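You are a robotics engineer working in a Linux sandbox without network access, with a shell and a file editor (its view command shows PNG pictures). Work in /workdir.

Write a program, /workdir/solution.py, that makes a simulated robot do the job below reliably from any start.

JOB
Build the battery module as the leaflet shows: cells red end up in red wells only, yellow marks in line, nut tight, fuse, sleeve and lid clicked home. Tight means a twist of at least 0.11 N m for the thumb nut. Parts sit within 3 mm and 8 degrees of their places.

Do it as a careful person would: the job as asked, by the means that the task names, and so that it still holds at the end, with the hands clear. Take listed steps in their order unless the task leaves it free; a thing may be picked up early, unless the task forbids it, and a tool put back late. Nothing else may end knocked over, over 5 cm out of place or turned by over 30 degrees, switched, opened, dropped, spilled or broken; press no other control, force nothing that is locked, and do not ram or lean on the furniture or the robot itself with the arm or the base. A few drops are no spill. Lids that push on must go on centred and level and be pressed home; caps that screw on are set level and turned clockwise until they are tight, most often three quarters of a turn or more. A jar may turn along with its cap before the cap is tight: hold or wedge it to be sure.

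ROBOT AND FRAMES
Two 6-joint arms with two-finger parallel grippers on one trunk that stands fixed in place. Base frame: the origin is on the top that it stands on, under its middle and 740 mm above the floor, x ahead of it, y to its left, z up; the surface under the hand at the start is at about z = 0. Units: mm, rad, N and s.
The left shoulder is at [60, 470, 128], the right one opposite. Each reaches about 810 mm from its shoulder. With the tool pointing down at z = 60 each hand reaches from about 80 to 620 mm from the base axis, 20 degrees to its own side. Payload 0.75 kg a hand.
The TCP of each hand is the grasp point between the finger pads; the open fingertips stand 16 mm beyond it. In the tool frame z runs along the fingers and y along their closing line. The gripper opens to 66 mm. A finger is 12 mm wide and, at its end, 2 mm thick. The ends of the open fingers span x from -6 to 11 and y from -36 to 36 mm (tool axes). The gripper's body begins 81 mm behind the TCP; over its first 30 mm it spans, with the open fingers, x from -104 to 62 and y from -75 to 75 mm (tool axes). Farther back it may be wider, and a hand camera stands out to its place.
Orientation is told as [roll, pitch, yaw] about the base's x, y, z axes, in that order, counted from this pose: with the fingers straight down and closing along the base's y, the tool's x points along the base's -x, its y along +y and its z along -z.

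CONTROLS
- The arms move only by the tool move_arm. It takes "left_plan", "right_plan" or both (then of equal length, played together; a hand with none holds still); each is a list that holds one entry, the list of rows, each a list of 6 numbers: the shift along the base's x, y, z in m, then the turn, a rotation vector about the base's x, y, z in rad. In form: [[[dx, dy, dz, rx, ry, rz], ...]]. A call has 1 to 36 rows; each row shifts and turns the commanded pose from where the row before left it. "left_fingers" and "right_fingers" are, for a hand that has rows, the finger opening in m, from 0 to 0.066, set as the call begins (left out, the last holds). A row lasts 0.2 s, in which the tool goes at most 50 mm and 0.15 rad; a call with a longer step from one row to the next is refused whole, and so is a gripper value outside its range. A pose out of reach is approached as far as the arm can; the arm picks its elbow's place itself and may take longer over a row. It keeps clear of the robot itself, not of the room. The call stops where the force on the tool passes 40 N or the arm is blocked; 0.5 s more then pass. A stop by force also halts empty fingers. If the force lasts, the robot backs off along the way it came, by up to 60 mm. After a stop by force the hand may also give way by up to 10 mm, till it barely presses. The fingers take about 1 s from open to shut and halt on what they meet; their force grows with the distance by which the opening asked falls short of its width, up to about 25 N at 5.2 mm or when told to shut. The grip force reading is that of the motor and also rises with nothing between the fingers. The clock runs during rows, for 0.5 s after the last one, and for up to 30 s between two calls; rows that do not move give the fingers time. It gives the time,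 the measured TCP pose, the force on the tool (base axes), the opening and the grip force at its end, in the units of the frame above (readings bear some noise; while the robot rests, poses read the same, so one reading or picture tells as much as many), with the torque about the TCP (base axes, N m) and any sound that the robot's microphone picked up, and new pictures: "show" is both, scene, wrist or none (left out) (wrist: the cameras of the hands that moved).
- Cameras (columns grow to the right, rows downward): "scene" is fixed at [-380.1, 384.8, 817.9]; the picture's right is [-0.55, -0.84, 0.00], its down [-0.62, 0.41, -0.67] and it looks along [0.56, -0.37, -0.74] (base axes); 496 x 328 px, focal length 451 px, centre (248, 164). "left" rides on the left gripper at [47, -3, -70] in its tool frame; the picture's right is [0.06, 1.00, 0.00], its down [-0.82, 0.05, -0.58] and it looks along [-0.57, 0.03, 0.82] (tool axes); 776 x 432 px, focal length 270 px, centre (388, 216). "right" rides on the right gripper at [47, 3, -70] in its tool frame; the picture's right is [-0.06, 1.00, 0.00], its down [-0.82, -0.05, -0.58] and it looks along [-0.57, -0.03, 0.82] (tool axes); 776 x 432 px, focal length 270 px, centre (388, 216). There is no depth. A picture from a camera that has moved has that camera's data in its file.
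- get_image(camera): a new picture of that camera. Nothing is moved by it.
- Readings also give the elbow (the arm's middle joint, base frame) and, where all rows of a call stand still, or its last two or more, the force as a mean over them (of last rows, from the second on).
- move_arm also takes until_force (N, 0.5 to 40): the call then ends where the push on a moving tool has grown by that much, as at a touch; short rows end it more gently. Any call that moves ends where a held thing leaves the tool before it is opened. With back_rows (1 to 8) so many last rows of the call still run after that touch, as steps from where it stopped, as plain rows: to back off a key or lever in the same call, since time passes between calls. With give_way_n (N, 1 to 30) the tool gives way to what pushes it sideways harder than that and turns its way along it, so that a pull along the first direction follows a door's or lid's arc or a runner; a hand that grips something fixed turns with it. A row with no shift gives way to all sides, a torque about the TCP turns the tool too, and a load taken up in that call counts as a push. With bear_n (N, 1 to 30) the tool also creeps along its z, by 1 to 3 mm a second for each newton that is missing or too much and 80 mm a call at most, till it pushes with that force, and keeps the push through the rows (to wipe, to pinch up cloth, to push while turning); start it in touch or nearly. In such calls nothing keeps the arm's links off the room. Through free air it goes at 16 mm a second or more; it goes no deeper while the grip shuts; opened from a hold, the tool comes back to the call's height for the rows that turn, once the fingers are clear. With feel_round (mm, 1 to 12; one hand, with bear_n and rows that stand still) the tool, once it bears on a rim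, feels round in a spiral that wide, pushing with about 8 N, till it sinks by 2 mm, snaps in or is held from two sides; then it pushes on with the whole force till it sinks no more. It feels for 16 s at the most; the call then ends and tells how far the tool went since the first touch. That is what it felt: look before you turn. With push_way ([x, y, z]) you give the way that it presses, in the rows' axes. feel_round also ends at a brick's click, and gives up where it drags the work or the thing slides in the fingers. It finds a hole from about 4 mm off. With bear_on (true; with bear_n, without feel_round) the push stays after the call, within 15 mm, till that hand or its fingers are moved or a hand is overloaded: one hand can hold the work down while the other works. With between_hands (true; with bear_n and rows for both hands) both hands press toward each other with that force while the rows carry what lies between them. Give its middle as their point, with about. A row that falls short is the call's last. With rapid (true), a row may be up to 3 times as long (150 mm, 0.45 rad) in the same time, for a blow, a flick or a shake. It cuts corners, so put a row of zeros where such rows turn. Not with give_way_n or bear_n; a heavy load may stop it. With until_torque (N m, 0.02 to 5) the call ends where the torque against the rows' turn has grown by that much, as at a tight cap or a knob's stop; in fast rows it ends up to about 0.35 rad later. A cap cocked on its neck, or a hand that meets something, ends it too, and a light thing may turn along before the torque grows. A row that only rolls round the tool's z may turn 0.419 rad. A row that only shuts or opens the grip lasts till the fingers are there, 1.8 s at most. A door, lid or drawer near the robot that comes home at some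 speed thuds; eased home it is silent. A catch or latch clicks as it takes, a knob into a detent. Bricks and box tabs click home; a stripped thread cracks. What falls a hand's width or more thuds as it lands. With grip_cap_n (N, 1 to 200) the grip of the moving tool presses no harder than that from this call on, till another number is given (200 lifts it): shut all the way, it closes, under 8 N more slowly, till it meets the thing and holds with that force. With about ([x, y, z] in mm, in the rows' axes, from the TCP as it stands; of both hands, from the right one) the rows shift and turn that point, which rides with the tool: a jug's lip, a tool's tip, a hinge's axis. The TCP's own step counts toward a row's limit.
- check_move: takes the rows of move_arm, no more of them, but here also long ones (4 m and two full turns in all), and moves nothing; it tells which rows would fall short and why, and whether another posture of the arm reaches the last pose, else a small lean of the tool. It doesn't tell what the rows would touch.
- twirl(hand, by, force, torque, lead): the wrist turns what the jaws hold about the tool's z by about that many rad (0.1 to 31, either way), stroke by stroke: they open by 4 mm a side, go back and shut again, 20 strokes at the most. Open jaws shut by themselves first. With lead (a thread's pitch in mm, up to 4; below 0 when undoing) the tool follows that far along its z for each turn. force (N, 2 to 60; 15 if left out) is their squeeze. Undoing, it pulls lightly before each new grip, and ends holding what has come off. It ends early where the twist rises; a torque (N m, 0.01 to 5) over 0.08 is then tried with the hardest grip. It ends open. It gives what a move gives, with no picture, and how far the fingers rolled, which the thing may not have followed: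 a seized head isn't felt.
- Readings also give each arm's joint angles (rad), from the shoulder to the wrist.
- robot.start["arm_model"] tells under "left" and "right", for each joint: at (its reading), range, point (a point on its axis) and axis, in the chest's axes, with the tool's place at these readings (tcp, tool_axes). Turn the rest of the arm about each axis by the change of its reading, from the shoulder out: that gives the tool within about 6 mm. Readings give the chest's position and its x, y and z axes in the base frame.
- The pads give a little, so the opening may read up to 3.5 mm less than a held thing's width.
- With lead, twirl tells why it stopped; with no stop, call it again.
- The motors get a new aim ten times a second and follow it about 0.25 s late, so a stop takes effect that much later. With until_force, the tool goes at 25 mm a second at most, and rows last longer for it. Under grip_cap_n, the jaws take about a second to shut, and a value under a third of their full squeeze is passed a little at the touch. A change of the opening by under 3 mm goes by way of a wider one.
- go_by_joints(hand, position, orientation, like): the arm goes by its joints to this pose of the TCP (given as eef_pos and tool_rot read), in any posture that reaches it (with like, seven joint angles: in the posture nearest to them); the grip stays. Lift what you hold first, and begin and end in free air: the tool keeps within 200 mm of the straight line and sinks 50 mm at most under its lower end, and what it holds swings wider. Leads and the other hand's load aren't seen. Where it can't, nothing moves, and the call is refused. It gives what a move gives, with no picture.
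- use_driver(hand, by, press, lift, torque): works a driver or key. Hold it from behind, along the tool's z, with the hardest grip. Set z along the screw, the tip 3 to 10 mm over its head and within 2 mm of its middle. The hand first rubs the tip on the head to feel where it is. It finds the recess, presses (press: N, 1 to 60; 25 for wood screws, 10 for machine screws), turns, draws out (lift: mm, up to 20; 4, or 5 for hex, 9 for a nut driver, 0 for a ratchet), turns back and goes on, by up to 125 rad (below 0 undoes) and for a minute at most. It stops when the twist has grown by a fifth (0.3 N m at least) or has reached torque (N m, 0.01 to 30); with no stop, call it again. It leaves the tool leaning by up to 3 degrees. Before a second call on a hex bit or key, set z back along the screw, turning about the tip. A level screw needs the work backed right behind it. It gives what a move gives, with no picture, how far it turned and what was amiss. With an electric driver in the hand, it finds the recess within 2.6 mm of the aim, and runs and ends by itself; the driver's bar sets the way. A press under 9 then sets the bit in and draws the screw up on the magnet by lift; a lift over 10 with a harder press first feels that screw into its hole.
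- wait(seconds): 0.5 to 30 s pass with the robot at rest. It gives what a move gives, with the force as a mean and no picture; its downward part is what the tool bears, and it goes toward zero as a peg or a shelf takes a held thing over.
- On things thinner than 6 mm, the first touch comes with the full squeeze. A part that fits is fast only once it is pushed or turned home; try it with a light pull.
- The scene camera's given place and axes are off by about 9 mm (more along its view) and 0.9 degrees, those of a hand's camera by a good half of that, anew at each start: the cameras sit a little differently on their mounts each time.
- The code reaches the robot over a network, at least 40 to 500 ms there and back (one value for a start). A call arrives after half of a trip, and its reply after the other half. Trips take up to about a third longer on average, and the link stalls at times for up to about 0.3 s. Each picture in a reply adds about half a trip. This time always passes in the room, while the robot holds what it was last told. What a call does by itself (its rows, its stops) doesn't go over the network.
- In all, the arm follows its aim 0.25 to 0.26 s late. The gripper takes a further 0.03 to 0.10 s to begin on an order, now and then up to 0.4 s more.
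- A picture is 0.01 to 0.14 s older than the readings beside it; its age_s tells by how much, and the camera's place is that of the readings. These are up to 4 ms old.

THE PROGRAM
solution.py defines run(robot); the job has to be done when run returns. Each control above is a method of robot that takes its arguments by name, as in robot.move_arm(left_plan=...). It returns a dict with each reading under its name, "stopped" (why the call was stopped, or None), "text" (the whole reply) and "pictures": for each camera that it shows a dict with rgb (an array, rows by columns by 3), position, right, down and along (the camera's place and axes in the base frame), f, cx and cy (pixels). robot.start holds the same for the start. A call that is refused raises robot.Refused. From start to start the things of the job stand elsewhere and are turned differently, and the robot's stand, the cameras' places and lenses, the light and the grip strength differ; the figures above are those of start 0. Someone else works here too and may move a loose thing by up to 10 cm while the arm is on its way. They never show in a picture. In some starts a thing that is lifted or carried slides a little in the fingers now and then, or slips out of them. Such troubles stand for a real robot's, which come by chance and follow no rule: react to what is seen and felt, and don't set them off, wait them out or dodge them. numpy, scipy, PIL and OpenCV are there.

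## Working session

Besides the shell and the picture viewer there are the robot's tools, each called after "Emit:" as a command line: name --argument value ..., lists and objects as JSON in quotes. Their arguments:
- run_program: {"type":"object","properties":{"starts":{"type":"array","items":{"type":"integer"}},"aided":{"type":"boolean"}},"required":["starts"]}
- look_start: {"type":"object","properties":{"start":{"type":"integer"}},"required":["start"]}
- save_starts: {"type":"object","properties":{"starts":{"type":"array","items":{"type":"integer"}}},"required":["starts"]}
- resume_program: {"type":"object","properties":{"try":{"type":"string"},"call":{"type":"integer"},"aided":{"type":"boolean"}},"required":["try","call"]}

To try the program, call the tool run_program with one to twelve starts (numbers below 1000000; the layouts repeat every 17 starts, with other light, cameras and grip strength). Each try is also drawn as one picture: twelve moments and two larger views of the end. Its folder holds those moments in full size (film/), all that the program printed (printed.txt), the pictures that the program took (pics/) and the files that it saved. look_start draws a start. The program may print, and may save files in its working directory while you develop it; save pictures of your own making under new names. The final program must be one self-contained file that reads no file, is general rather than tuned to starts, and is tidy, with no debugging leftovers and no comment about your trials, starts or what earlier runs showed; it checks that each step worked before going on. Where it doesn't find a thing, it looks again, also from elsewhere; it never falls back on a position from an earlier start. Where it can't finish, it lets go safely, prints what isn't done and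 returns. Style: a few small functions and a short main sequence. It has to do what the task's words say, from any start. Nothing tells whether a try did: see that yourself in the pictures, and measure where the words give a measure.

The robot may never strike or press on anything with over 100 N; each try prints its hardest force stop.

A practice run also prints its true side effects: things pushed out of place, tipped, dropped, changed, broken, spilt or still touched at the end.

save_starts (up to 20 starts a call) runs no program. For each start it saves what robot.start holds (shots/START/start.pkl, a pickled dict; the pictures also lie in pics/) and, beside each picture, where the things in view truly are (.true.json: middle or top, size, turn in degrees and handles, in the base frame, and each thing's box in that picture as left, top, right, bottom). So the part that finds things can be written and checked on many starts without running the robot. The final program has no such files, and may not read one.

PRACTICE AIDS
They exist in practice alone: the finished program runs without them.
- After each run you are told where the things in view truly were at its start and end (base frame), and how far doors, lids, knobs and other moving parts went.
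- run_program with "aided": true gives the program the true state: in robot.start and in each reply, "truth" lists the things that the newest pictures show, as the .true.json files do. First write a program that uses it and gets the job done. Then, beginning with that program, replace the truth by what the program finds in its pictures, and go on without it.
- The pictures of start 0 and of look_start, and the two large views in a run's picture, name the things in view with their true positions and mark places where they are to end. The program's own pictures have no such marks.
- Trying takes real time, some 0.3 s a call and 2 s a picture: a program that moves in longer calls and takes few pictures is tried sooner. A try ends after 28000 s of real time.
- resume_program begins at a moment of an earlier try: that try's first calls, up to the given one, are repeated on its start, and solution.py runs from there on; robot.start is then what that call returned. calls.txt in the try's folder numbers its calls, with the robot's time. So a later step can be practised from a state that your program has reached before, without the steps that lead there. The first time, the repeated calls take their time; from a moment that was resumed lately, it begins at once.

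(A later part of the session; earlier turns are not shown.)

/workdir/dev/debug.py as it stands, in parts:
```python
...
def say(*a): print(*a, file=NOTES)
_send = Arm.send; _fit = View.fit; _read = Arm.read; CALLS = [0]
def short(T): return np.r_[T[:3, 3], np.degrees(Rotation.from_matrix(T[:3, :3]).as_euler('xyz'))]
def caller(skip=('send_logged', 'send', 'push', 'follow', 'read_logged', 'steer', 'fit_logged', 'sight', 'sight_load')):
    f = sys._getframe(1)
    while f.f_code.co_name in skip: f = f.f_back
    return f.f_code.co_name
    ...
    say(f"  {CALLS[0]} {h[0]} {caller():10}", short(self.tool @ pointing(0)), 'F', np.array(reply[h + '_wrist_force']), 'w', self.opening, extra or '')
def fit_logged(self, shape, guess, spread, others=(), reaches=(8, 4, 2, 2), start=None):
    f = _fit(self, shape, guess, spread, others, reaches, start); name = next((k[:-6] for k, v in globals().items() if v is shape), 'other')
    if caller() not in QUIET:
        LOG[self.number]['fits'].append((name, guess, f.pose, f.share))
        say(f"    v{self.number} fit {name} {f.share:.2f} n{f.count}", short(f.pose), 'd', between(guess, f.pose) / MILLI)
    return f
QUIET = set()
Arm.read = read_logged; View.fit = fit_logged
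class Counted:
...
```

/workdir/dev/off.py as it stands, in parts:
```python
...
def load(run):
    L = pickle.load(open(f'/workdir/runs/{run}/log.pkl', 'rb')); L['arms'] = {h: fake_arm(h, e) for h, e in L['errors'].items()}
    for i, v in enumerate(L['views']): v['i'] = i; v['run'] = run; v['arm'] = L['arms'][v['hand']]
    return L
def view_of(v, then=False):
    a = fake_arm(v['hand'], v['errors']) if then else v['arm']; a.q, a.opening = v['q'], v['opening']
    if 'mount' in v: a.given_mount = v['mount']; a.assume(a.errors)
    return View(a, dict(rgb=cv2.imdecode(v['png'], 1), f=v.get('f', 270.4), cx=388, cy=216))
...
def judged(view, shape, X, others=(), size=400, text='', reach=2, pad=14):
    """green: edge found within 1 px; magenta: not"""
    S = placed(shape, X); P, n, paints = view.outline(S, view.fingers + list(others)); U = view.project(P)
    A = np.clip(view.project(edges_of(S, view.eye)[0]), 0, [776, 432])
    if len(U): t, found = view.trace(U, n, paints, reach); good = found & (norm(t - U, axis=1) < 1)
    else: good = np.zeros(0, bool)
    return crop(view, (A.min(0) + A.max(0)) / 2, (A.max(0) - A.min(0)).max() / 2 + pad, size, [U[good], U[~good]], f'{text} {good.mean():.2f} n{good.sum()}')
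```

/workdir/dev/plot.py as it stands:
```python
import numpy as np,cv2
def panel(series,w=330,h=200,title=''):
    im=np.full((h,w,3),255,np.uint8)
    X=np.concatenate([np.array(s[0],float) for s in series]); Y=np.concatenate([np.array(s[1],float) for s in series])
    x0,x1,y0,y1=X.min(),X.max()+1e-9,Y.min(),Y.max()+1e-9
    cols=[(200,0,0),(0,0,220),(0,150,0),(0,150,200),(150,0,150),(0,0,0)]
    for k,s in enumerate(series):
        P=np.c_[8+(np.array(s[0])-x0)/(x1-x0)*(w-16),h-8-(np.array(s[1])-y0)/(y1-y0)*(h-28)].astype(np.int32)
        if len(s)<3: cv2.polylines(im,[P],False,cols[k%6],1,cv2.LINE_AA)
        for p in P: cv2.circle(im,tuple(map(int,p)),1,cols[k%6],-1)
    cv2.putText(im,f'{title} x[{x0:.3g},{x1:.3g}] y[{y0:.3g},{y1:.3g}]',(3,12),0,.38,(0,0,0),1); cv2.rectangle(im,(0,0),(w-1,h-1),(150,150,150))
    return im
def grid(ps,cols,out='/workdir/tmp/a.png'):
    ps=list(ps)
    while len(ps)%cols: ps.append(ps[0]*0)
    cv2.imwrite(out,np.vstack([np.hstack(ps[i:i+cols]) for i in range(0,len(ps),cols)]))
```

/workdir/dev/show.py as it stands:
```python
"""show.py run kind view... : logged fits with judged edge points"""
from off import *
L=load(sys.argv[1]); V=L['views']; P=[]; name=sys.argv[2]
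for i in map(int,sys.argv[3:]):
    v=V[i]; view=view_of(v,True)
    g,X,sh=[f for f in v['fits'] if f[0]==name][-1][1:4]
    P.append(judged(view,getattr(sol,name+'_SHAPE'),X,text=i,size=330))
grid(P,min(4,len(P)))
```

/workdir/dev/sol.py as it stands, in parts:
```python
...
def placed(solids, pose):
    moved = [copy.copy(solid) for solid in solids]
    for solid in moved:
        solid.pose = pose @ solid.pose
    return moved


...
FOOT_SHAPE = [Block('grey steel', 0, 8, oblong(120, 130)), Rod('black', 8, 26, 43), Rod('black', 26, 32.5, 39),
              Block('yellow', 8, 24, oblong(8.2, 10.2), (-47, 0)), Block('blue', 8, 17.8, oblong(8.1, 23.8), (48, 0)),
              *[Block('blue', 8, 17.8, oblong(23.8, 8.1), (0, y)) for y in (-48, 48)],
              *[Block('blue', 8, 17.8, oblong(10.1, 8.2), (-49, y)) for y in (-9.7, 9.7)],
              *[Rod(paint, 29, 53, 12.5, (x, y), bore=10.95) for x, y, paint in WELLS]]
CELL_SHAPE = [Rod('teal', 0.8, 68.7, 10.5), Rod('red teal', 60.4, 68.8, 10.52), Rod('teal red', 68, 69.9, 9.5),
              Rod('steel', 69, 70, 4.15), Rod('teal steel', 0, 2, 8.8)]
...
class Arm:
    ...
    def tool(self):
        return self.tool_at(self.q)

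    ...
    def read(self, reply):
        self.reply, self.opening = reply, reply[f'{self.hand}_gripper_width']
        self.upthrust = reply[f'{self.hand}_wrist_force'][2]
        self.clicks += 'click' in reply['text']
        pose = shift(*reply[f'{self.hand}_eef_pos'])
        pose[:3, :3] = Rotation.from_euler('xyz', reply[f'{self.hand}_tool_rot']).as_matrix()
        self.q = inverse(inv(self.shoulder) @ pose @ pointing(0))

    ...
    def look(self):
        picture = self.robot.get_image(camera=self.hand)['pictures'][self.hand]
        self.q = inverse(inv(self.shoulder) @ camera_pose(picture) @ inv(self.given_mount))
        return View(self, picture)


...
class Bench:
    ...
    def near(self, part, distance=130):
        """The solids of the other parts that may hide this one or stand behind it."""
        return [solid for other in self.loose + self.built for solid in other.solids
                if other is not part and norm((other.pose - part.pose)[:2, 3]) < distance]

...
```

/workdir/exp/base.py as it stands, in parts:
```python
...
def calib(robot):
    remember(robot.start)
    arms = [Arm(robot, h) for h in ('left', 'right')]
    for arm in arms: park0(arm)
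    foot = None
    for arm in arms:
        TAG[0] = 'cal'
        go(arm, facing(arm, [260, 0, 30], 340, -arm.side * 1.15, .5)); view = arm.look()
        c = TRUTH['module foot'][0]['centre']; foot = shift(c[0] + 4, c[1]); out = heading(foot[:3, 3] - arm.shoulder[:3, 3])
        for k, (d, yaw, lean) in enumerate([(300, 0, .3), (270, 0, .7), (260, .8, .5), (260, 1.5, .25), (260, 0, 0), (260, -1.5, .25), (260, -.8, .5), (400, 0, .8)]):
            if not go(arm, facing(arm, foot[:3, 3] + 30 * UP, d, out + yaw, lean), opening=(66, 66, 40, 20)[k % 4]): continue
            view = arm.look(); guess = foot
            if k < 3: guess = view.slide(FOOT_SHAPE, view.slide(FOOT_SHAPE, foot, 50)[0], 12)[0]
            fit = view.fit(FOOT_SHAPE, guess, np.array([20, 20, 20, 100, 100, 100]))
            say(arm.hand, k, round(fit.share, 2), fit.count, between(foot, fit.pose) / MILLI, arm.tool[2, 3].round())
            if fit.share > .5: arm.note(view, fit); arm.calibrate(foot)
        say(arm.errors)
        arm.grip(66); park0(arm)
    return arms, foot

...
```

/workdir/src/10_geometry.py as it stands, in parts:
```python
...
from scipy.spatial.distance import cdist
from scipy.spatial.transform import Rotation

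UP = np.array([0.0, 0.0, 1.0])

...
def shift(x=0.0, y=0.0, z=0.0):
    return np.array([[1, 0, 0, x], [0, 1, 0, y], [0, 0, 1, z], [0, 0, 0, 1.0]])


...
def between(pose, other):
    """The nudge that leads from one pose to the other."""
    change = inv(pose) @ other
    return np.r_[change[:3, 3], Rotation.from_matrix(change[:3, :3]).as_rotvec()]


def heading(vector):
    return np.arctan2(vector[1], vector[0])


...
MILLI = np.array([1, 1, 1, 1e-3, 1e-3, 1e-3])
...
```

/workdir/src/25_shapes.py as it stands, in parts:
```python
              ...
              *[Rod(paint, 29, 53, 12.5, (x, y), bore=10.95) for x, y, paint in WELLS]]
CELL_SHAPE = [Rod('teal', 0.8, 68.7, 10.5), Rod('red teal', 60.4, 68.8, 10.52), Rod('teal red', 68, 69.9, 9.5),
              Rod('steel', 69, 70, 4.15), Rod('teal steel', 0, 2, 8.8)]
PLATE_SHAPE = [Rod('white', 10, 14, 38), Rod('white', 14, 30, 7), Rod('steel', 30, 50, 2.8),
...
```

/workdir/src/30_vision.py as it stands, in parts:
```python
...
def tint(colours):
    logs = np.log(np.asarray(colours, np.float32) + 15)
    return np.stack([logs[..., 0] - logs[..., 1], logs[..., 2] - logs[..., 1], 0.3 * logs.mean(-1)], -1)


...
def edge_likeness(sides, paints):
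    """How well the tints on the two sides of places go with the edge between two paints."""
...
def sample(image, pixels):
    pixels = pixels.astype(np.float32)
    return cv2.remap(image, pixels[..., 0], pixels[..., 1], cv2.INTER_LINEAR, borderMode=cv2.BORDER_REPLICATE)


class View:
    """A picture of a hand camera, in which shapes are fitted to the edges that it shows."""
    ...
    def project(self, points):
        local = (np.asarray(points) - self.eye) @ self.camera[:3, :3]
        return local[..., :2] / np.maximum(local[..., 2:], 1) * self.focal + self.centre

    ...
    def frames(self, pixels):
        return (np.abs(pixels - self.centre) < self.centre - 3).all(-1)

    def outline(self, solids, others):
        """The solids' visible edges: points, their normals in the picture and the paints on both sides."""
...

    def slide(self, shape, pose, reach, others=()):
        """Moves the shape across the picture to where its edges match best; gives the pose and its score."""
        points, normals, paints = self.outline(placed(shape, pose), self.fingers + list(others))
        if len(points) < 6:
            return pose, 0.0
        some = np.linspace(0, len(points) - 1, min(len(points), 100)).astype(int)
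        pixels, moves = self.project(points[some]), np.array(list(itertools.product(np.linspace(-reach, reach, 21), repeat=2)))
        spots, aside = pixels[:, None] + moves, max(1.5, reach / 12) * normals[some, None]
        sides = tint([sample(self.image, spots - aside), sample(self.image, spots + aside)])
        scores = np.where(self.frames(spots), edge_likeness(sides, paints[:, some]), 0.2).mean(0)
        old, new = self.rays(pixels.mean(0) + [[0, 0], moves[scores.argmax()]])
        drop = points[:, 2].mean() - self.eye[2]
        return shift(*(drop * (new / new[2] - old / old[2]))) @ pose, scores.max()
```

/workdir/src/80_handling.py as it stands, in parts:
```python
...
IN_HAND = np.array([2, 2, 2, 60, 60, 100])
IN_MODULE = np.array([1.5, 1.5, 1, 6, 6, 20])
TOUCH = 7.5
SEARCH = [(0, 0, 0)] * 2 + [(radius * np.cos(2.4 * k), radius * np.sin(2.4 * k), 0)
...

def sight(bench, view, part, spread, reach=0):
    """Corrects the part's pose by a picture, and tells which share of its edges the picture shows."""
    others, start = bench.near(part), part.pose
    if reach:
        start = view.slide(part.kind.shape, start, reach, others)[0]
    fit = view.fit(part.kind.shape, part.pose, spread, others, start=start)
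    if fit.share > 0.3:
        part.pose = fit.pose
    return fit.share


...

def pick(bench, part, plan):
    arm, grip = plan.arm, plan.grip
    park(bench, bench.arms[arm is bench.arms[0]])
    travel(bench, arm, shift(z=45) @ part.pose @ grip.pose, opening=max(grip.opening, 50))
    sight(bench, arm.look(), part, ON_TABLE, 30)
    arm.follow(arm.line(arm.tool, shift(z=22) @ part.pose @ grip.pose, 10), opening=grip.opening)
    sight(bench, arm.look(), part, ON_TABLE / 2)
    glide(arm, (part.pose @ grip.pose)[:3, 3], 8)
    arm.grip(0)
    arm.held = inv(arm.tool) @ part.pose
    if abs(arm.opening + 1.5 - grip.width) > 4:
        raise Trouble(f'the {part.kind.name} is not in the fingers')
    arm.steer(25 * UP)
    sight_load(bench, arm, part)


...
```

View /workdir/tmp/a.png

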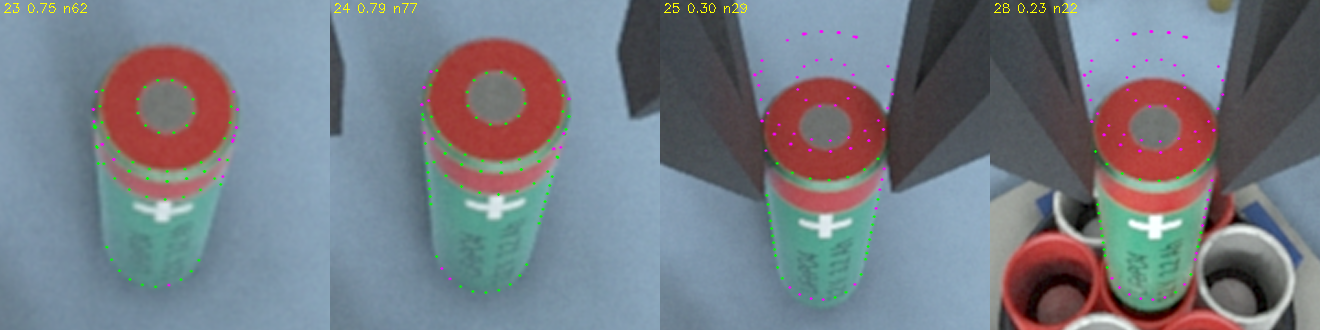

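```bash
cd /workdir && python - <<'E'
s=open('src/30_vision.py').read()
a=s.index("    def slide(")
s=s[:a]+'''    def scores(self, solids, moves, others, blur):
        """How well the solids' edges match the picture after each of the moves, give or take blur pixels."""
        points, normals, paints = self.outline(solids, self.fingers + list(others))
        if len(points) < 6:
            return np.zeros(len(moves))
        some = np.linspace(0, len(points) - 1, min(len(points), 80)).astype(int)
        spots = self.project(np.einsum('mij,pj->pmi', moves[:, :3, :3], points[some]) + moves[:, :3, 3])
        sides = tint([sample(self.image, spots + aside * normals[some, None]) for aside in (-blur, blur)])
        return np.where(self.frames(spots), edge_likeness(sides, paints[:, some]), 0.2).mean(0)

    def seek(self, shape, guess, spread, moves, others=(), blur=2.5):
        """The best fit near the guess, or else after one of the moves."""
        best = self.fit(shape, guess, spread, others)
        for move in moves[np.argsort(-self.scores(placed(shape, guess), moves, others, blur))[:3 * (best.share < 0.7)]]:
            fit = self.fit(shape, move @ guess, spread, others)
            best = fit if fit.share > best.share + 0.05 and fit.count > best.count else best
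        return best
'''
s=s.replace("reaches=(8, 4, 2, 2), start=None","reaches=(6, 3, 2, 2), start=None")
open('src/30_vision.py','w').write(s)
s=open('src/10_geometry.py').read()
s=s.replace('''def heading(''','''def scatter(frame, reach, count=1500):
    """Moves that fill a range evenly; its reach is in mm and mrad of the frame's axes."""
    steps = np.zeros((count, 6))
    steps[:, np.nonzero(reach)[0]] = 2 * qmc.Halton(np.count_nonzero(reach), scramble=False).random(count) - 1
    steps *= reach * MILLI
    moves = np.tile(np.eye(4), (count, 1, 1))
    moves[:, :3, 3], moves[:, :3, :3] = steps[:, :3], Rotation.from_rotvec(steps[:, 3:]).as_matrix()
    return frame @ moves @ inv(frame)


def heading(''').replace("import Rotation\n","import Rotation\nfrom scipy.stats import qmc\n")
open('src/10_geometry.py','w').write(s)
s=open('src/80_handling.py').read()
a=s.index("def sight("); b=s.index("def pick(")
s=s[:a]+'''def sight(bench, view, part, spread, moves=None):
    """Corrects the part's pose by a picture, and tells which share of its edges the picture shows."""
    spread = spread * [1, 1, 1, 1, 1, 1 if len(part.kind.turns) < 4 else 0.01]
    moves = scatter(part.pose, 2 * spread * [1, 1, 0, 0, 0, 0], 400) if moves is None else moves
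    fit = view.seek(part.kind.shape, part.pose, spread, moves, bench.near(part))
    if fit.share > 0.35:
        part.pose = fit.pose
    return fit.share


def sight_load(bench, arm, part):
    view = arm.look()
    part.pose = view.tool @ arm.held
    sight(bench, view, part, IN_HAND, shift(z=-6) @ scatter(view.tool @ shift(z=10), SLIDING, 3000))
    arm.held = inv(view.tool) @ part.pose
    return view


'''+s[b:]
s=s.replace("ON_TABLE, 30)","ON_TABLE)").replace("TOUCH = 7.5","SLIDING = np.array([6, 0, 11, 0, 200, 0])\nTOUCH = 7.5")
open('src/80_handling.py','w').write(s)
s=open('exp/base.py').read()
s=s.replace("""            if k < 3: guess = view.slide(FOOT_SHAPE, view.slide(FOOT_SHAPE, foot, 50)[0], 12)[0]
            fit = view.fit(FOOT_SHAPE, guess, np.array([20, 20, 20, 100, 100, 100]))
""","""            fit = view.seek(FOOT_SHAPE, guess, np.array([20, 20, 20, 100, 100, 100]), scatter(foot, np.array([60, 60, 0, 0, 0, 0])), blur=3)
""")
open('exp/base.py','w').write(s)
s=open('dev/debug.py').read()
a=s.index("def fit_logged"); b=s.index("    if caller() not in QUIET")
s=s[:a]+"""def fit_logged(self, shape, guess, *a, **k):
    f = _fit(self, shape, guess, *a, **k); name = next((k[:-6] for k, v in globals().items() if v is shape), 'other')
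"""+s[b:]
s=s.replace("_fit = View.fit","_fit = View.seek").replace("View.fit = fit_logged","View.seek = fit_logged")
open('dev/debug.py','w').write(s)
E
cd dev; cat > s6.py <<'E'
from off import *
P=[]
for run,ii in (('016_start0',(25,27)),('016_start13',(27,29))):
  V=load(run)['views']
  for i in ii:
    view=view_of(V[i],True); g=[f for f in V[i]['fits'] if f[0]=='CELL'][0][1]; t=time.time()
    f=view.seek(CELL_SHAPE,g,IN_HAND*[1,1,1,1,1,.01],shift(z=-6)@scatter(view.tool@shift(z=10),SLIDING,3000)); print(time.time()-t,f.share,between(g,f.pose)/MILLI)
    P.append(judged(view,CELL_SHAPE,f.pose,size=300))
grid(P,4)
E
python s6.py; cd ..; dev/build.sh dev/debug.py exp/base.py exp/aid.py exp/e4.py
```

```text
0.1403181552886963 0.8313253012048193 [  0.6  -0.7 -11.1  18.1  -8.2  -0. ]
0.11415243148803711 0.7831325301204819 [  0.5  -0.9 -12.4   4.6  -1.3  -0.1]
0.11730098724365234 0.6794871794871795 [  0.5  -0.3  -4.3   8.8 -25.   -0. ]
0.11718106269836426 0.7564102564102564 [  1.    0.6  -3.8  32.  -55.2  -0.6]
1045 solution.py
```

Emit:
run_program --starts '[0,13,7]' --aided true

```text
start 0: the program ran to its end; ended at 477 s after 304 calls; force stops 0; side effects: none; picture: runs/017_start0/film.png
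truly, at the start (base frame, mm): battery cell middle [82.0, 242.0, 35.0], turned -32.0 degrees; battery cell middle [245.0, 208.0, 43.0], turned -58.0 degrees; battery cell middle [263.0, 278.0, 43.0], turned -58.0 degrees; battery cell middle [272.0, 166.0, 43.0], turned -58.0 degrees; battery cell middle [316.0, 193.0, 43.0], turned -58.0 degrees; battery cell middle [105.0, 27.0, 35.0], turned -120.0 degrees; battery cell middle [289.0, 236.0, 43.0], turned -58.0 degrees; link plate middle [76.0, -181.0, 25.0], turned 12.0 degrees; contact pillar middle [181.0, -215.0, 8.0], turned 57.0 degrees; contact pillar middle [343.0, 54.0, 8.0], turned 147.0 degrees; control board middle [304.0, -422.0, 8.0], turned -164.0 degrees; pink fuse middle [443.0, -184.0, 12.0], turned -112.0 degrees; module sleeve middle [329.0, -214.0, 68.0], turned -82.0 degrees; module lid middle [388.0, -405.0, 8.0], turned 49.0 degrees; module foot middle [231.0, -50.0, 31.0], turned -90.0 degrees; cell board middle [281.0, 201.0, 11.0], turned -58.0 degrees
truly, at the end (base frame, mm): battery cell middle [236.0, -75.0, 60.0], turned 135.0 degrees; battery cell middle [214.0, -38.0, 60.0], turned -52.0 degrees; battery cell middle [257.0, -63.0, 60.0], turned -74.0 degrees; battery cell middle [257.0, -38.0, 60.0], turned -121.0 degrees; battery cell middle [235.0, -26.0, 60.0], turned -72.0 degrees; battery cell middle [235.0, -51.0, 60.0], turned -105.0 degrees; battery cell middle [214.0, -62.0, 60.0], turned 49.0 degrees; link plate middle [33.0, -269.0, 25.0], turned 28.0 degrees; contact pillar middle [181.0, -215.0, 8.0], turned 57.0 degrees; contact pillar middle [343.0, 54.0, 8.0], turned 147.0 degrees; control board middle [304.0, -422.0, 8.0], turned -164.0 degrees; pink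 fuse middle [443.0, -184.0, 12.0], turned -112.0 degrees; module sleeve middle [329.0, -214.0, 68.0], turned -82.0 degrees; module lid middle [388.0, -405.0, 8.0], turned 49.0 degrees; module foot middle [231.0, -50.0, 31.0], turned -90.0 degrees; parts board middle [210.0, -345.0, 8.0], turned -90.0 degrees
Traceback (most recent call last):
  File "solution.py", line 1023, in run
    pick(bench, part, plan)
    ~~~~^^^^^^^^^^^^^^^^^^^
  File "solution.py", line 860, in pick
    raise Trouble(f'the {part.kind.name} is not in the fingers')
<run_path>.Trouble: the link plate is not in the fingers

start 13: the program ran to its end; ended at 103 s after 68 calls; force stops 0; side effects: none; picture: runs/017_start13/film.png
truly, at the start (base frame, mm): battery cell middle [163.0, 184.0, 35.0], turned -26.0 degrees; battery cell middle [255.0, 244.0, 43.0], turned -91.0 degrees; battery cell middle [308.0, 293.0, 43.0], turned -91.0 degrees; battery cell middle [255.0, 194.0, 43.0], turned -91.0 degrees; battery cell middle [307.0, 194.0, 43.0], turned -91.0 degrees; battery cell middle [181.0, 83.0, 35.0], turned 172.0 degrees; battery cell middle [307.0, 243.0, 43.0], turned -91.0 degrees; link plate middle [374.0, 47.0, 25.0], turned -163.0 degrees; control board middle [112.0, -37.0, 8.0], turned 156.0 degrees; thumb nut middle [145.0, -151.0, 10.0], turned 55.0 degrees; pink fuse middle [244.0, -167.0, 12.0], turned -170.0 degrees; module sleeve middle [343.0, -171.0, 68.0], turned -108.0 degrees; module lid middle [445.0, -338.0, 8.0], turned -12.0 degrees; module foot middle [231.0, 0.0, 31.0], turned -90.0 degrees; cell board middle [281.0, 219.0, 11.0], turned -91.0 degrees; leaflet middle [556.0, 60.0, 133.0], turned -85.0 degrees
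truly, at the end (base frame, mm): battery cell middle [163.0, 184.0, 35.0], turned -26.0 degrees; battery cell middle [255.0, 244.0, 43.0], turned -91.0 degrees; battery cell middle [308.0, 293.0, 43.0], turned -91.0 degrees; battery cell middle [255.0, 194.0, 43.0], turned -91.0 degrees; battery cell middle [307.0, 194.0, 43.0], turned -91.0 degrees; battery cell middle [128.0, 101.0, 10.0], turned -104.0 degrees; link plate middle [374.0, 47.0, 25.0], turned -163.0 degrees; contact pillar middle [460.0, -213.0, 8.0], turned -75.0 degrees; contact pillar middle [210.0, -120.0, 8.0], turned 30.0 degrees; control board middle [112.0, -37.0, 8.0], turned 156.0 degrees; pink fuse middle [244.0, -167.0, 12.0], turned -170.0 degrees; module sleeve middle [343.0, -171.0, 68.0], turned -108.0 degrees; module lid middle [445.0, -338.0, 8.0], turned -12.0 degrees; module foot middle [231.0, 0.0, 31.0], turned -90.0 degrees; cell board middle [281.0, 219.0, 11.0], turned -91.0 degrees; parts board middle [210.0, -295.0, 8.0], turned -90.0 degrees
Traceback (most recent call last):
  File "solution.py", line 1030, in run
    seat = insert(bench, arm, part, step, place, stop)
  File "solution.py", line 874, in insert
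    travel(bench, arm, shift(z=level + 26) @ host.pose @ place @ inv(arm.held), part)
    ~~~~~~^^^^^^^^^^^^^^^^^^^^^^^^^^^^^^^^^^^^^^^^^^^^^^^^^^^^^^^^^^^^^^^^^^^^^^^^^^^
  File "solution.py", line 811, in travel
    arm.follow(bench.room(load).route(arm, goal, body), **options)
    ~~~~~~~~~~^^^^^^^^^^^^^^^^^^^^^^^^^^^^^^^^^^^^^^^^^^^^^^^^^^^^
  File "solution.py", line 535, in follow
    self.send(aims + aims[-1:], **options)
    ~~~~~~~~~^^^^^^^^^^^^^^^^^^^^^^^^^^^^^
  File "solution.py", line 524, in send
    raise Trouble(self.reply['stopped'] or short[0])
<run_path>.Trouble: stopped in row 7 (left hand): the held thing left the tool; the commanded pose is now the measured one

start 7: the program ran to its end; ended at 662 s after 469 calls; force stops 0; side effects: none; picture: runs/017_start7/film.png
truly, at the start (base frame, mm): battery cell middle [194.0, 124.0, 35.0], turned 136.0 degrees; battery cell middle [336.0, 191.0, 43.0], turned -106.0 degrees; battery cell middle [400.0, 224.0, 43.0], turned -106.0 degrees; battery cell middle [322.0, 143.0, 43.0], turned -106.0 degrees; battery cell middle [372.0, 128.0, 43.0], turned -106.0 degrees; battery cell middle [228.0, 14.0, 35.0], turned -131.0 degrees; battery cell middle [386.0, 176.0, 43.0], turned -106.0 degrees; link plate middle [47.0, -123.0, 25.0], turned 21.0 degrees; contact pillar middle [141.0, -50.0, 8.0], turned 127.0 degrees; contact pillar middle [392.0, -238.0, 8.0], turned -38.0 degrees; control board middle [308.0, -549.0, 8.0], turned 168.0 degrees; thumb nut middle [176.0, -114.0, 10.0], turned -39.0 degrees; pink fuse middle [218.0, -465.0, 20.0], turned -174.0 degrees; module sleeve middle [305.0, -240.0, 68.0], turned 77.0 degrees; module lid middle [455.0, -425.0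, 8.0], turned -150.0 degrees; module foot middle [281.0, -100.0, 31.0], turned -90.0 degrees
truly, at the end (base frame, mm): battery cell middle [306.0, -88.0, 60.0], turned 88.0 degrees; battery cell middle [285.0, -124.0, 60.0], turned -180.0 degrees; battery cell middle [306.0, -112.0, 60.0], turned -180.0 degrees; battery cell middle [264.0, -87.0, 60.0], turned -109.0 degrees; battery cell middle [285.0, -75.0, 60.0], turned -136.0 degrees; battery cell middle [285.0, -100.0, 60.0], turned -136.0 degrees; battery cell middle [264.0, -112.0, 60.0], turned -172.0 degrees; link plate middle [285.0, -101.0, 110.0], turned -89.0 degrees; contact pillar middle [263.0, -100.0, 107.0], turned 77.0 degrees; control board middle [308.0, -549.0, 8.0], turned 168.0 degrees; thumb nut middle [176.0, -114.0, 10.0], turned -39.0 degrees; pink fuse middle [218.0, -465.0, 20.0], turned -174.0 degrees; module sleeve middle [350.0, -230.0, 68.0], turned 50.0 degrees; module lid middle [455.0, -425.0, 8.0], turned -150.0 degrees; module foot middle [281.0, -100.0, 31.0], turned -90.0 degrees; cell board middle [351.0, 162.0, 11.0], turned -105.0 degrees
```

```bash
cd /workdir; grep -A32 "== step 0" runs/017_start13/notes.txt | cut -c1-150 | tail -8; for s in 0 7; do grep -E "==|plan|mouth|blocked|seated|pick .* w (19|1[0-9]|0)" runs/017_start$s/notes.txt | sed 's/np.float64//g' | cut -c1-110 ; done
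```

```text
    v26 fit CELL 0.83 n73 [180.2  83.7   1.3   0.1  -0.2 -98. ] d [-0.  -0.1  0.4  0.5  0.   0. ]
  62 l glide      [180.3  83.5  85.8  -0.   -0.3 -68.2] F [-1.2  0.3  4.1] w 37.0 
  63 l glide      [180.4  83.8  77.    0.   -0.3 -68.2] F [ 0.5 -0.4  3. ] w 37.0 
  64 l glide      [180.2  84.   71.5   0.   -0.3 -68. ] F [0.2 0.1 2.7] w 37.0 
  65 l grip       [180.   84.3  70.9   0.   -0.3 -68. ] F [ 2.1 -1.5  3.8] w 19.7 
  66 l pick       [179.9  84.6  95.5   0.2   1.4 -68.1] F [-0.5 -0.1 -5.7] w 19.7 
    v27 fit CELL 0.80 n70 [178.9  86.   25.9  -0.5   1.3 -98.2] d [ 0.   0.1  0.2  2.1 -1.2  0. ]
  68 l travel     [231.    7.3 141.6  -0.2   0.7 -74.9] F [  6.  -14.1   1. ] w 0.0 {'stopped': 'stopped in row 7 (left hand): the held thing left the
== step 0 cell
plan 0.23594897627718825 0.1279451847076416
  62 r pick       [103.2  27.5  96.   -0.6   0.3  45.2] F [-0.7 -3.4 -3.6] w 19.9 
   mouth (0, 0, 0) miss [ 0.6 -0.2  2.6]
   blocked 30.556580658684197 [ 1.   0.4 30.6]
   mouth (0, 0, 0) miss [ 0.3 -0.5 -3.8]
seated [ 0.2 -0.4  2.8] drop 0
== step 1 cell
plan 0.8911577330086344 0.11114883422851562
  109 l pick       [269.4 170.3 102.6  -0.4 -13.6 -58.1] F [-0.5 -0.9 -5.3] w 19.9 
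   mouth (0, 0, 0) miss [ 0.3  0.  -5.2]
seated [ 0.9 -0.7  1.2] drop 0
== step 2 cell
plan 0.5674843489991434 0.11290574073791504
  146 l pick       [244.4 209.6 103.8  -0.2   1.1 -57.7] F [-0.6 -0.7 -6.1] w 19.9 
   mouth (0, 0, 0) miss [-0.7  0.2 -5.9]
seated [-0.3 -0.6  0.9] drop 0
== step 3 cell
plan 2.951736827556606 0.12911009788513184
  182 l pick       [ 81.8 239.4  95.9   0.2  16.7 -77.1] F [-0.6 -0.2 -5.5] w 19.9 
   mouth (0, 0, 0) miss [-0.3 -0.  -5.3]
seated [ 0.  -1.6  1.5] drop 0
== step 4 cell
plan 7.89440983268073 0.14331436157226562
  220 l pick       [314.5 194.  101.2   0.3   2.3 -42.8] F [-0.6 -1.4 -5.2] w 19.9 
   mouth (0, 0, 0) miss [-0.6  0.6 -3.9]
seated [-0.4  0.5 17.7] drop 17.784180128879484
== step 5 cell
plan 8.65962378792768 0.13253021240234375
  247 l pick       [290.1 233.4 102.2  -0.2  17.  -43. ] F [-1.2 -1.5 -6. ] w 19.9 
   mouth (0, 0, 0) miss [-0.6  0.2 -4.3]
seated [-0.5  0.3 17.7] drop 17.340039192736626
== step 6 cell
plan 8.416962285574328 0.10840845108032227
  276 l pick       [257.9 279.9 104.4  -0.  -12.5 -43.5] F [-1.2 -1.1 -6.4] w 19.6 
   mouth (0, 0, 0) miss [ 0.  -0.1 -3.8]
seated [-0.4  0.5 16.4] drop 15.82704825121435
== step 7 link plate
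plan 0.37721249650501265 0.04537534713745117
== step 0 cell
plan 0.082600328726903 0.16165494918823242
  60 r pick       [226.   11.5  95.1  -0.5   0.9  63.6] F [-1.7 -7.1 -4.7] w 19.6 
   mouth (0, 0, 0) miss [0.8 1.2 1.7]
   blocked 29.671462271064797 [ 0.9  1.6 30. ]
   mouth (0, 0, 0) miss [-0.6 -1.  -3.6]
seated [1.6 2.8 2.7] drop 0
== step 1 cell
plan 1.858126609063495 0.14340543746948242
   mouth (0, 0, 0) miss [-0.1 -0.5 -4.3]
seated [0.9 2.  0.7] drop 0
== step 2 cell
plan 2.1664623173172983 0.12161684036254883
   mouth (0, 0, 0) miss [-0.2  0.3 -4.9]
seated [-0.5  1.3  1.9] drop 0
== step 3 cell
plan 4.377796753405549 0.13323569297790527
  190 l pick       [326.7 193.  103.5   0.9 -28.7 -16.9] F [-1.3 -2.2 -6.5] w 19.6 
   mouth (0, 0, 0) miss [ 0.1 -0.2 -3.6]
seated [-0.2 -3.2  1.8] drop 0
== step 4 cell
plan 8.85764648794819 0.1178750991821289
   mouth (0, 0, 0) miss [ 0.1  0.4 -3.9]
seated [-0.2  0.5 16. ] drop 17.435837625840605
== step 5 cell
plan 10.469919946100648 0.11814451217651367
  257 l pick       [379.3 176.5  99.1   1.2 -28.4 -16.7] F [-0.6 -1.1 -6.8] w 19.6 
   mouth (0, 0, 0) miss [-0.6 -1.8  1.7]
   blocked 29.69963187630367 [ 0.2 -2.7 29.9]
   mouth (0, 0, 0) miss [-0.1  0.2 -4.9]
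seated [-0.4  0.4 20.6] drop 20.510864167232498
== step 6 cell
plan 11.072948234141084 0.09861230850219727
   mouth (0, 0, 0) miss [-0.3 -0.2  2. ]
   blocked 29.960737976250243 [ 0.6 -1.5 30.2]
   mouth (0, 0, 0) miss [ 1.6 -0.6  0.3]
   blocked 30.30227415248568 [ 1.5 -0.7 30.4]
   mouth ((0.5), (0.0), 0) miss [ 0.7 -0.5 -0.4]
   blocked 29.9110838310624 [ 1.1 -1.3 30.1]
   mouth ((-0.43573265009255413), (0.39913733396204376), 0) miss [0.6 0.4 0.4]
   blocked 30.324393409230183 [ 1.6 -0.8 30.4]
   mouth ((0.05965839779962255), (-0.6792031423880732), 0) miss [ 0.3 -1.3 -0.5]
   blocked 29.84165060394659 [ 0.4 -4.2 30. ]
   mouth ((0.47008965213856085), (0.6132888038834361), 0) miss [-0.2  0.4 -4.1]
seated [-0.2  0.8 18.5] drop 19.26433991732678
== step 7 link plate
plan 1.1426657952641428 0.04314279556274414
  389 r pick       [  50.6 -128.    59.8    1.3  -14.7  140.7] F [ 0.1 -1.1 -6.3] w 12.4 
   mouth (0, 0, 0) miss [0.8 1.6 1.7]
   blocked 11.651162261958788 [ 1.   1.8 11.7]
   mouth (0, 0, 0) miss [ 1.6  0.5 -0.9]
   blocked 10.713153202007291 [ 1.7  1.1 10.9]
   mouth ((0.5), (0.0), 0) miss [ 0.9  0.6 -4. ]
seated [2.2 1.3 1.1] drop 0
== step 8 pillar
plan 0.8452504083914368 0.15130114555358887
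  441 r pick       [138.5 -56.   42.8   0.3 -13.7  82.5] F [ 0.2 -0.6 -6. ] w 10.8 
   mouth (0, 0, 0) miss [-0.1 -0.8 -5.6]
seated [ 1.   1.6 -1.2] drop 0
== step 9 pillar
plan inf 0.07704663276672363
```

```bash
cd /workdir/dev && cat > moved.py <<'E'
"""moved.py run : when things' truth changed"""
from off import *
L=load(sys.argv[1]); last={}
for v in L['views']:
    for t in v['truth'] or []:
        if t['name'] in ('battery cell','contact pillar'): continue
        if t['name'] in last and norm(np.array(t['centre'])-last[t['name']][0])>3: print(t['name'],last[t['name']],'->',t['centre'],v['i'],v['tag'],v['hand'])
        last[t['name']]=(t['centre'],v['i'])
E
python moved.py 017_start7 | head -4; python moved.py 017_start0 | head; cd ..; grep -A60 "== step 7" runs/017_start7/notes.txt | cut -c1-130 | tail -48
python - <<'E'
s=open('src/25_shapes.py').read()
s=s.replace("0.8, 68.7, 10.5)","0.8, 68.7, 10.6)").replace("68.8, 10.52)","68.8, 10.62)").replace("69.9, 9.5)","69.9, 9.63)").replace("70, 4.15)","70, 4.2)").replace("0, 2, 8.8)","0, 2, 8.9)")
open('src/25_shapes.py','w').write(s)
E
```

```text
module sleeve ([305.0, -240.0, 68.0], 8) -> [350.0, -230.0, 68.0] 9 cal right
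link plate ([47.0, -123.0, 25.0], 93) -> [47.0, -124.0, 50.0] 94 7 right
link plate ([47.0, -124.0, 50.0], 94) -> [288.0, -102.0, 142.0] 95 7 right
link plate ([288.0, -102.0, 142.0], 95) -> [289.0, -102.0, 134.0] 96 7 right
link plate ([76.0, -181.0, 25.0], 74) -> [33.0, -269.0, 25.0] 75 7 right
  391 r travel     [ 282.5 -105.4  151.3    0.3  -14.6   31.1] F [-5.1 -8.8 -3.6] w 12.4 
    v95 fit PLATE 0.24 n61 [ 284.9 -104.3  117.6   -1.4   -0.     5.5] d [  1.5  -1.3  -0.7 -26.8 -11.9  82.8]
    v95 fit FOOT 0.74 n118 [ 283.7 -100.6   -0.2    0.3   -0.2    0. ] d [-1.2 -1.9  0.1 -1.  -9.1 -3.7]
  393 r insert     [ 283.  -105.2  143.4    0.1  -15.5   30.7] F [1.4 1.4 3.5] w 12.4 
    v96 fit PLATE 0.31 n84 [ 284.  -103.8  106.3    0.2    4.6    7.5] d [ -0.1  -1.   -3.9  -8.5  84.4 124.1]
    v96 fit FOOT 0.70 n119 [ 283.7 -100.6   -0.4    0.3   -0.5   -0.1] d [ 0.   0.  -0.1 -0.6 -5.2 -3. ]
  395 r glide      [ 282.7 -104.7  135.6    0.1  -15.4   30.6] F [1.9 0.2 3.2] w 12.4 
  396 r glide      [ 281.8 -103.2  133.1    0.2  -15.4   30.5] F [1.  0.8 4. ] w 12.4 
    v97 fit PLATE 0.28 n68 [ 284.6 -101.7   99.3    0.    -0.4    2.9] d [ 2.  -0.9 -0.5 -6.7 -5.3 46.7]
    v97 fit FOOT 0.70 n122 [ 283.6 -100.6   -0.3    0.3   -0.6   -0.1] d [-0.1 -0.   0.1 -0.3 -2.3 -0.3]
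  398 r glide      [ 281.6 -102.7  130.7    0.2  -15.4   30.6] F [0.4 0.1 3. ] w 12.4 
  399 r glide      [ 282.2 -102.9  129.6    0.1  -15.6   30.8] F [3.7 4.7 6.5] w 12.4 
  400 r glide      [ 281.9 -102.4  129.5    0.2  -15.9   30.5] F [4.9 5.3 8.4] w 12.4 
   mouth (0, 0, 0) miss [0.8 1.6 1.7]
    v98 fit PLATE 0.31 n85 [284.7 -99.6  88.   -1.9   7.5   5. ] d [  1.2  -0.2  -8.2 -50.7 138.2  87.5]
    v98 fit FOOT 0.62 n113 [ 283.7 -100.7   -0.3    0.2   -0.7   -0.2] d [ 0.1 -0.1 -0.  -0.7 -0.3 -1. ]
   blocked 11.651162261958788 [ 1.   1.8 11.7]
  402 r insert     [ 279.8 -104.9  139.6   -0.5  -15.3   30.3] F [ 0.3 -1.6 -5.9] w 12.4 
    v99 fit PLATE 0.38 n97 [ 283.4 -103.9  106.4   -1.2   -0.3    6.8] d [  2.   -1.1  -0.5 -15.9  -1.6 122.9]
    v99 fit FOOT 0.78 n138 [ 283.9 -100.5   -0.2    0.2   -0.7   -0.2] d [ 0.2  0.2  0.1 -0.3 -0.7 -0.1]
  404 r glide      [ 278.4 -100.   137.9    0.2  -16.4   30. ] F [3.7 4.8 2.1] w 12.4 
  405 r glide      [ 278.4 -101.8  135.5    0.1  -16.4   30.3] F [1.8 7.1 0.8] w 12.4 
    v100 fit PLATE 0.81 n211 [282.2 -99.9 102.1   0.   -1.   13.5] d [  0.    0.1   0.1   5.2   2.2 114.8]
    v100 fit FOOT 0.68 n121 [ 283.8 -100.5   -0.3    0.2   -0.7   -0.2] d [-0.1 -0.  -0.   0.  -0.6 -0.5]
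  407 r glide      [ 278.4 -102.8  132.2    0.1  -16.4   30.3] F [3.1 8.2 1.4] w 12.4 
  408 r glide      [ 279.  -103.4  131.     0.2  -16.4   30.3] F [2.7 7.9 1. ] w 12.4 
  409 r glide      [ 279.2 -103.5  129.6    0.4  -16.7   30. ] F [3.8 5.8 3.1] w 12.4 
  410 r glide      [ 279.6 -103.   129.3    0.4  -16.8   30. ] F [3.6 6.4 6.7] w 12.4 
  411 r glide      [ 280.2 -102.5  128.9    0.4  -17.3   29.9] F [3.2 4.2 8.2] w 12.4 
   mouth (0, 0, 0) miss [ 1.6  0.5 -0.9]
    v101 fit PLATE 0.83 n216 [ 283.6 -100.8   95.9    0.2   -0.5   14.2] d [-0.5 -0.2  0.  -4.3 21.3 17.2]
    v101 fit FOOT 0.75 n130 [ 283.7 -100.8   -0.4    0.4   -0.8   -0.2] d [-0.  -0.3 -0.1  2.9 -1.3  0.6]
   blocked 10.713153202007291 [ 1.7  1.1 10.9]
  413 r insert     [ 276.9 -104.3  140.2    0.2  -17.3   15.7] F [ -3.3 -10.1  -3.1] w 12.4 
    v102 fit PLATE 0.88 n229 [ 280.9 -103.3  107.1    0.1   -0.1    0. ] d [-0.1  0.  -0.1  0.5  7.9  0.7]
    v102 fit FOOT 0.82 n138 [ 283.6 -100.5   -0.3    0.4   -1.    -0.2] d [-0.2  0.4  0.1  0.8 -2.6  0.8]
  415 r glide      [ 278.3 -102.1  137.9    0.4  -17.4   15.7] F [-4.4 -5.9 -1.4] w 12.4 
  416 r glide      [ 278.2 -101.8  135.     0.6  -17.7   15.9] F [1.8 5.1 3.5] w 12.4 
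  417 r glide      [ 278.2 -101.9  133.8    0.7  -17.7   15.8] F [1.5 2.7 3. ] w 12.4 
    v103 fit PLATE 0.86 n222 [ 282.5 -100.7  100.1    0.7   -0.6    0.2] d [ 0.1  0.   0.1  1.2 -4.6  0. ]
    v103 fit FOOT 0.83 n140 [ 283.6 -100.5   -0.5    0.4   -1.1   -0.1] d [ 0.  -0.  -0.2  0.2 -1.9  1.1]
  419 r glide      [ 277.9 -102.7  130.6    0.7  -17.8   15.9] F [0.2 3.  3.4] w 12.4 
  420 r glide      [ 278.7 -101.9  128.3    1.   -17.9   15.2] F [1.3 2.3 4.2] w 12.4 
  421 r glide      [ 278.9 -101.7  126.     1.   -17.9   15.2] F [1.  0.4 3.9] w 12.4 
  422 r glide      [ 278.3 -102.   124.6    0.8  -17.7   15.2] F [1.9 2.  4.3] w 12.4 
   mouth (np.float64(0.5), np.float64(0.0), 0) miss [ 0.9  0.6 -4. ]
  423 r glide      [ 277.7 -103.3  120.3    1.   -17.9   15.2] F [1.9 1.8 4.3] w 12.4 
  424 r glide      [ 278.6 -102.1  119.2    1.   -18.1   15.4] F [1.4 2.8 8.2] w 12.4 
```

```bash
cd /workdir; grep -A13 "== step 7" runs/017_start7/notes.txt | cut -c1-130; grep -A45 "== step 8" runs/017_start7/notes.txt | grep -E "fit|grip|truth" | cut -c1-130; cd dev; python show.py 017_start7 PLATE 92 93 94 103
```

```text
== step 7 link plate
plan 1.1426657952641428 0.04314279556274414
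  380 l travel     [299.8 450.9 244.7   0.  -17.3  -0.3] F [ 6.  -3.   3.3] w 65.6 
  381 r travel     [  49.1 -125.7   78.9   -0.2  -15.1  141.1] F [1.4 1.6 3.4] w 49.6 
    v92 fit PLATE 0.93 n358 [  47.9 -125.8    0.8    0.1   -0.6  110.5] d [ -3.    0.2   0.8   2.  -10.9  -8.6]
  383 r pick       [  49.1 -128.6   54.8   -0.2  -15.8  140.9] F [-1.2  2.5  5.2] w 28.0 
    v93 fit PLATE 0.94 n335 [  48.3 -126.3    1.2   -0.1   -0.6  110.5] d [-0.5 -0.2  0.4 -3.6  0.9  0.5]
  385 r glide      [  48.9 -126.    47.4   -0.2  -15.8  140.5] F [2.5 1.8 3.5] w 28.0 
  386 r glide      [  49.7 -126.5   38.7   -0.3  -15.7  140.7] F [-1.5  1.8  5.1] w 28.0 
  387 r glide      [  50.6 -127.2   35.    -0.3  -15.7  140.8] F [-0.5  2.   3.9] w 28.0 
  388 r grip       [  51.5 -127.1   34.3   -0.5  -15.6  141. ] F [-0.2  0.7  5.9] w 12.4 
  389 r pick       [  50.6 -128.    59.8    1.3  -14.7  140.7] F [ 0.1 -1.1 -6.3] w 12.4 
    v94 fit PLATE 0.30 n74 [  48.  -128.    26.7    0.3    1.3  114.3] d [  2.1  -0.9  -0.2 -13.5   5.7  62.9]
  391 r travel     [ 282.5 -105.4  151.3    0.3  -14.6   31.1] F [-5.1 -8.8 -3.6] w 12.4 
    v105 fit PILLAR 0.73 n41 [ 140.3  -51.6   -0.9   -0.3    0.1 -143. ] d [ 1.6  0.9 -0.9 -5.3  2.   0. ]
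    v106 fit PILLAR 0.79 n44 [ 140.1  -51.3   -1.1   -0.3    0.2 -143. ] d [-0.  -0.3 -0.1  0.5  0.7  0. ]
  440 r grip       [140.  -54.4  18.6  -0.  -15.7  82.4] F [0.8 2.1 5.6] w 10.8 
    v107 fit PILLAR 0.60 n18 [ 138.8  -54.5   24.2    0.6   -2.  -142.9] d [-0.8 -0.4  1.1 -5.4 -7.8  0. ]
    v108 fit PILLAR 0.60 n18 [ 258.6 -102.3  148.9   -0.     0.6  166.7] d [ 0.1  0.1  0.1 -4.  -0.2 -0. ]
    v108 fit PLATE 0.96 n270 [ 283.2 -101.    86.2    0.3   -0.7    1.3] d [ 0.3 -0.6  0.3  1.1  0.4  0. ]
    v109 fit PILLAR 0.59 n17 [ 259.  -101.2  142.3   -1.     0.7  166.5] d [ 0.1  0.   0.1 -3.7 -0.3 -0. ]
    v109 fit PLATE 0.96 n252 [ 283.  -101.    86.2    0.3   -0.7    1.3] d [-0.2 -0.1  0.   0.7  0.5  0.6]
    v110 fit PILLAR 0.56 n15 [ 260.8 -101.7  131.2   -0.9    0.6  165.8] d [-0.  -0.  -0.  -1.9  1.1 -0. ]
    v110 fit PLATE 1.00 n223 [ 283.  -101.3   86.1    0.3   -0.6    1.3] d [-0.  -0.3 -0.1  0.1  1.2 -1. ]
  466 r grip       [ 256.6 -104.2  116.7   -1.   -16.6   31.5] F [1.7 0.9 2.6] w 18.0 
    v111 fit PILLAR 0.74 n28 [ 261.  -101.1   99.4   -0.5    0.5  166.3] d [ 0.1 -0.8 -0.5 -1.6 -0.3 -0. ]
truth [('contact pillar', [263.0, -100.0, 107.0], 77.0, 0, [99.0, 115.0])]
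```

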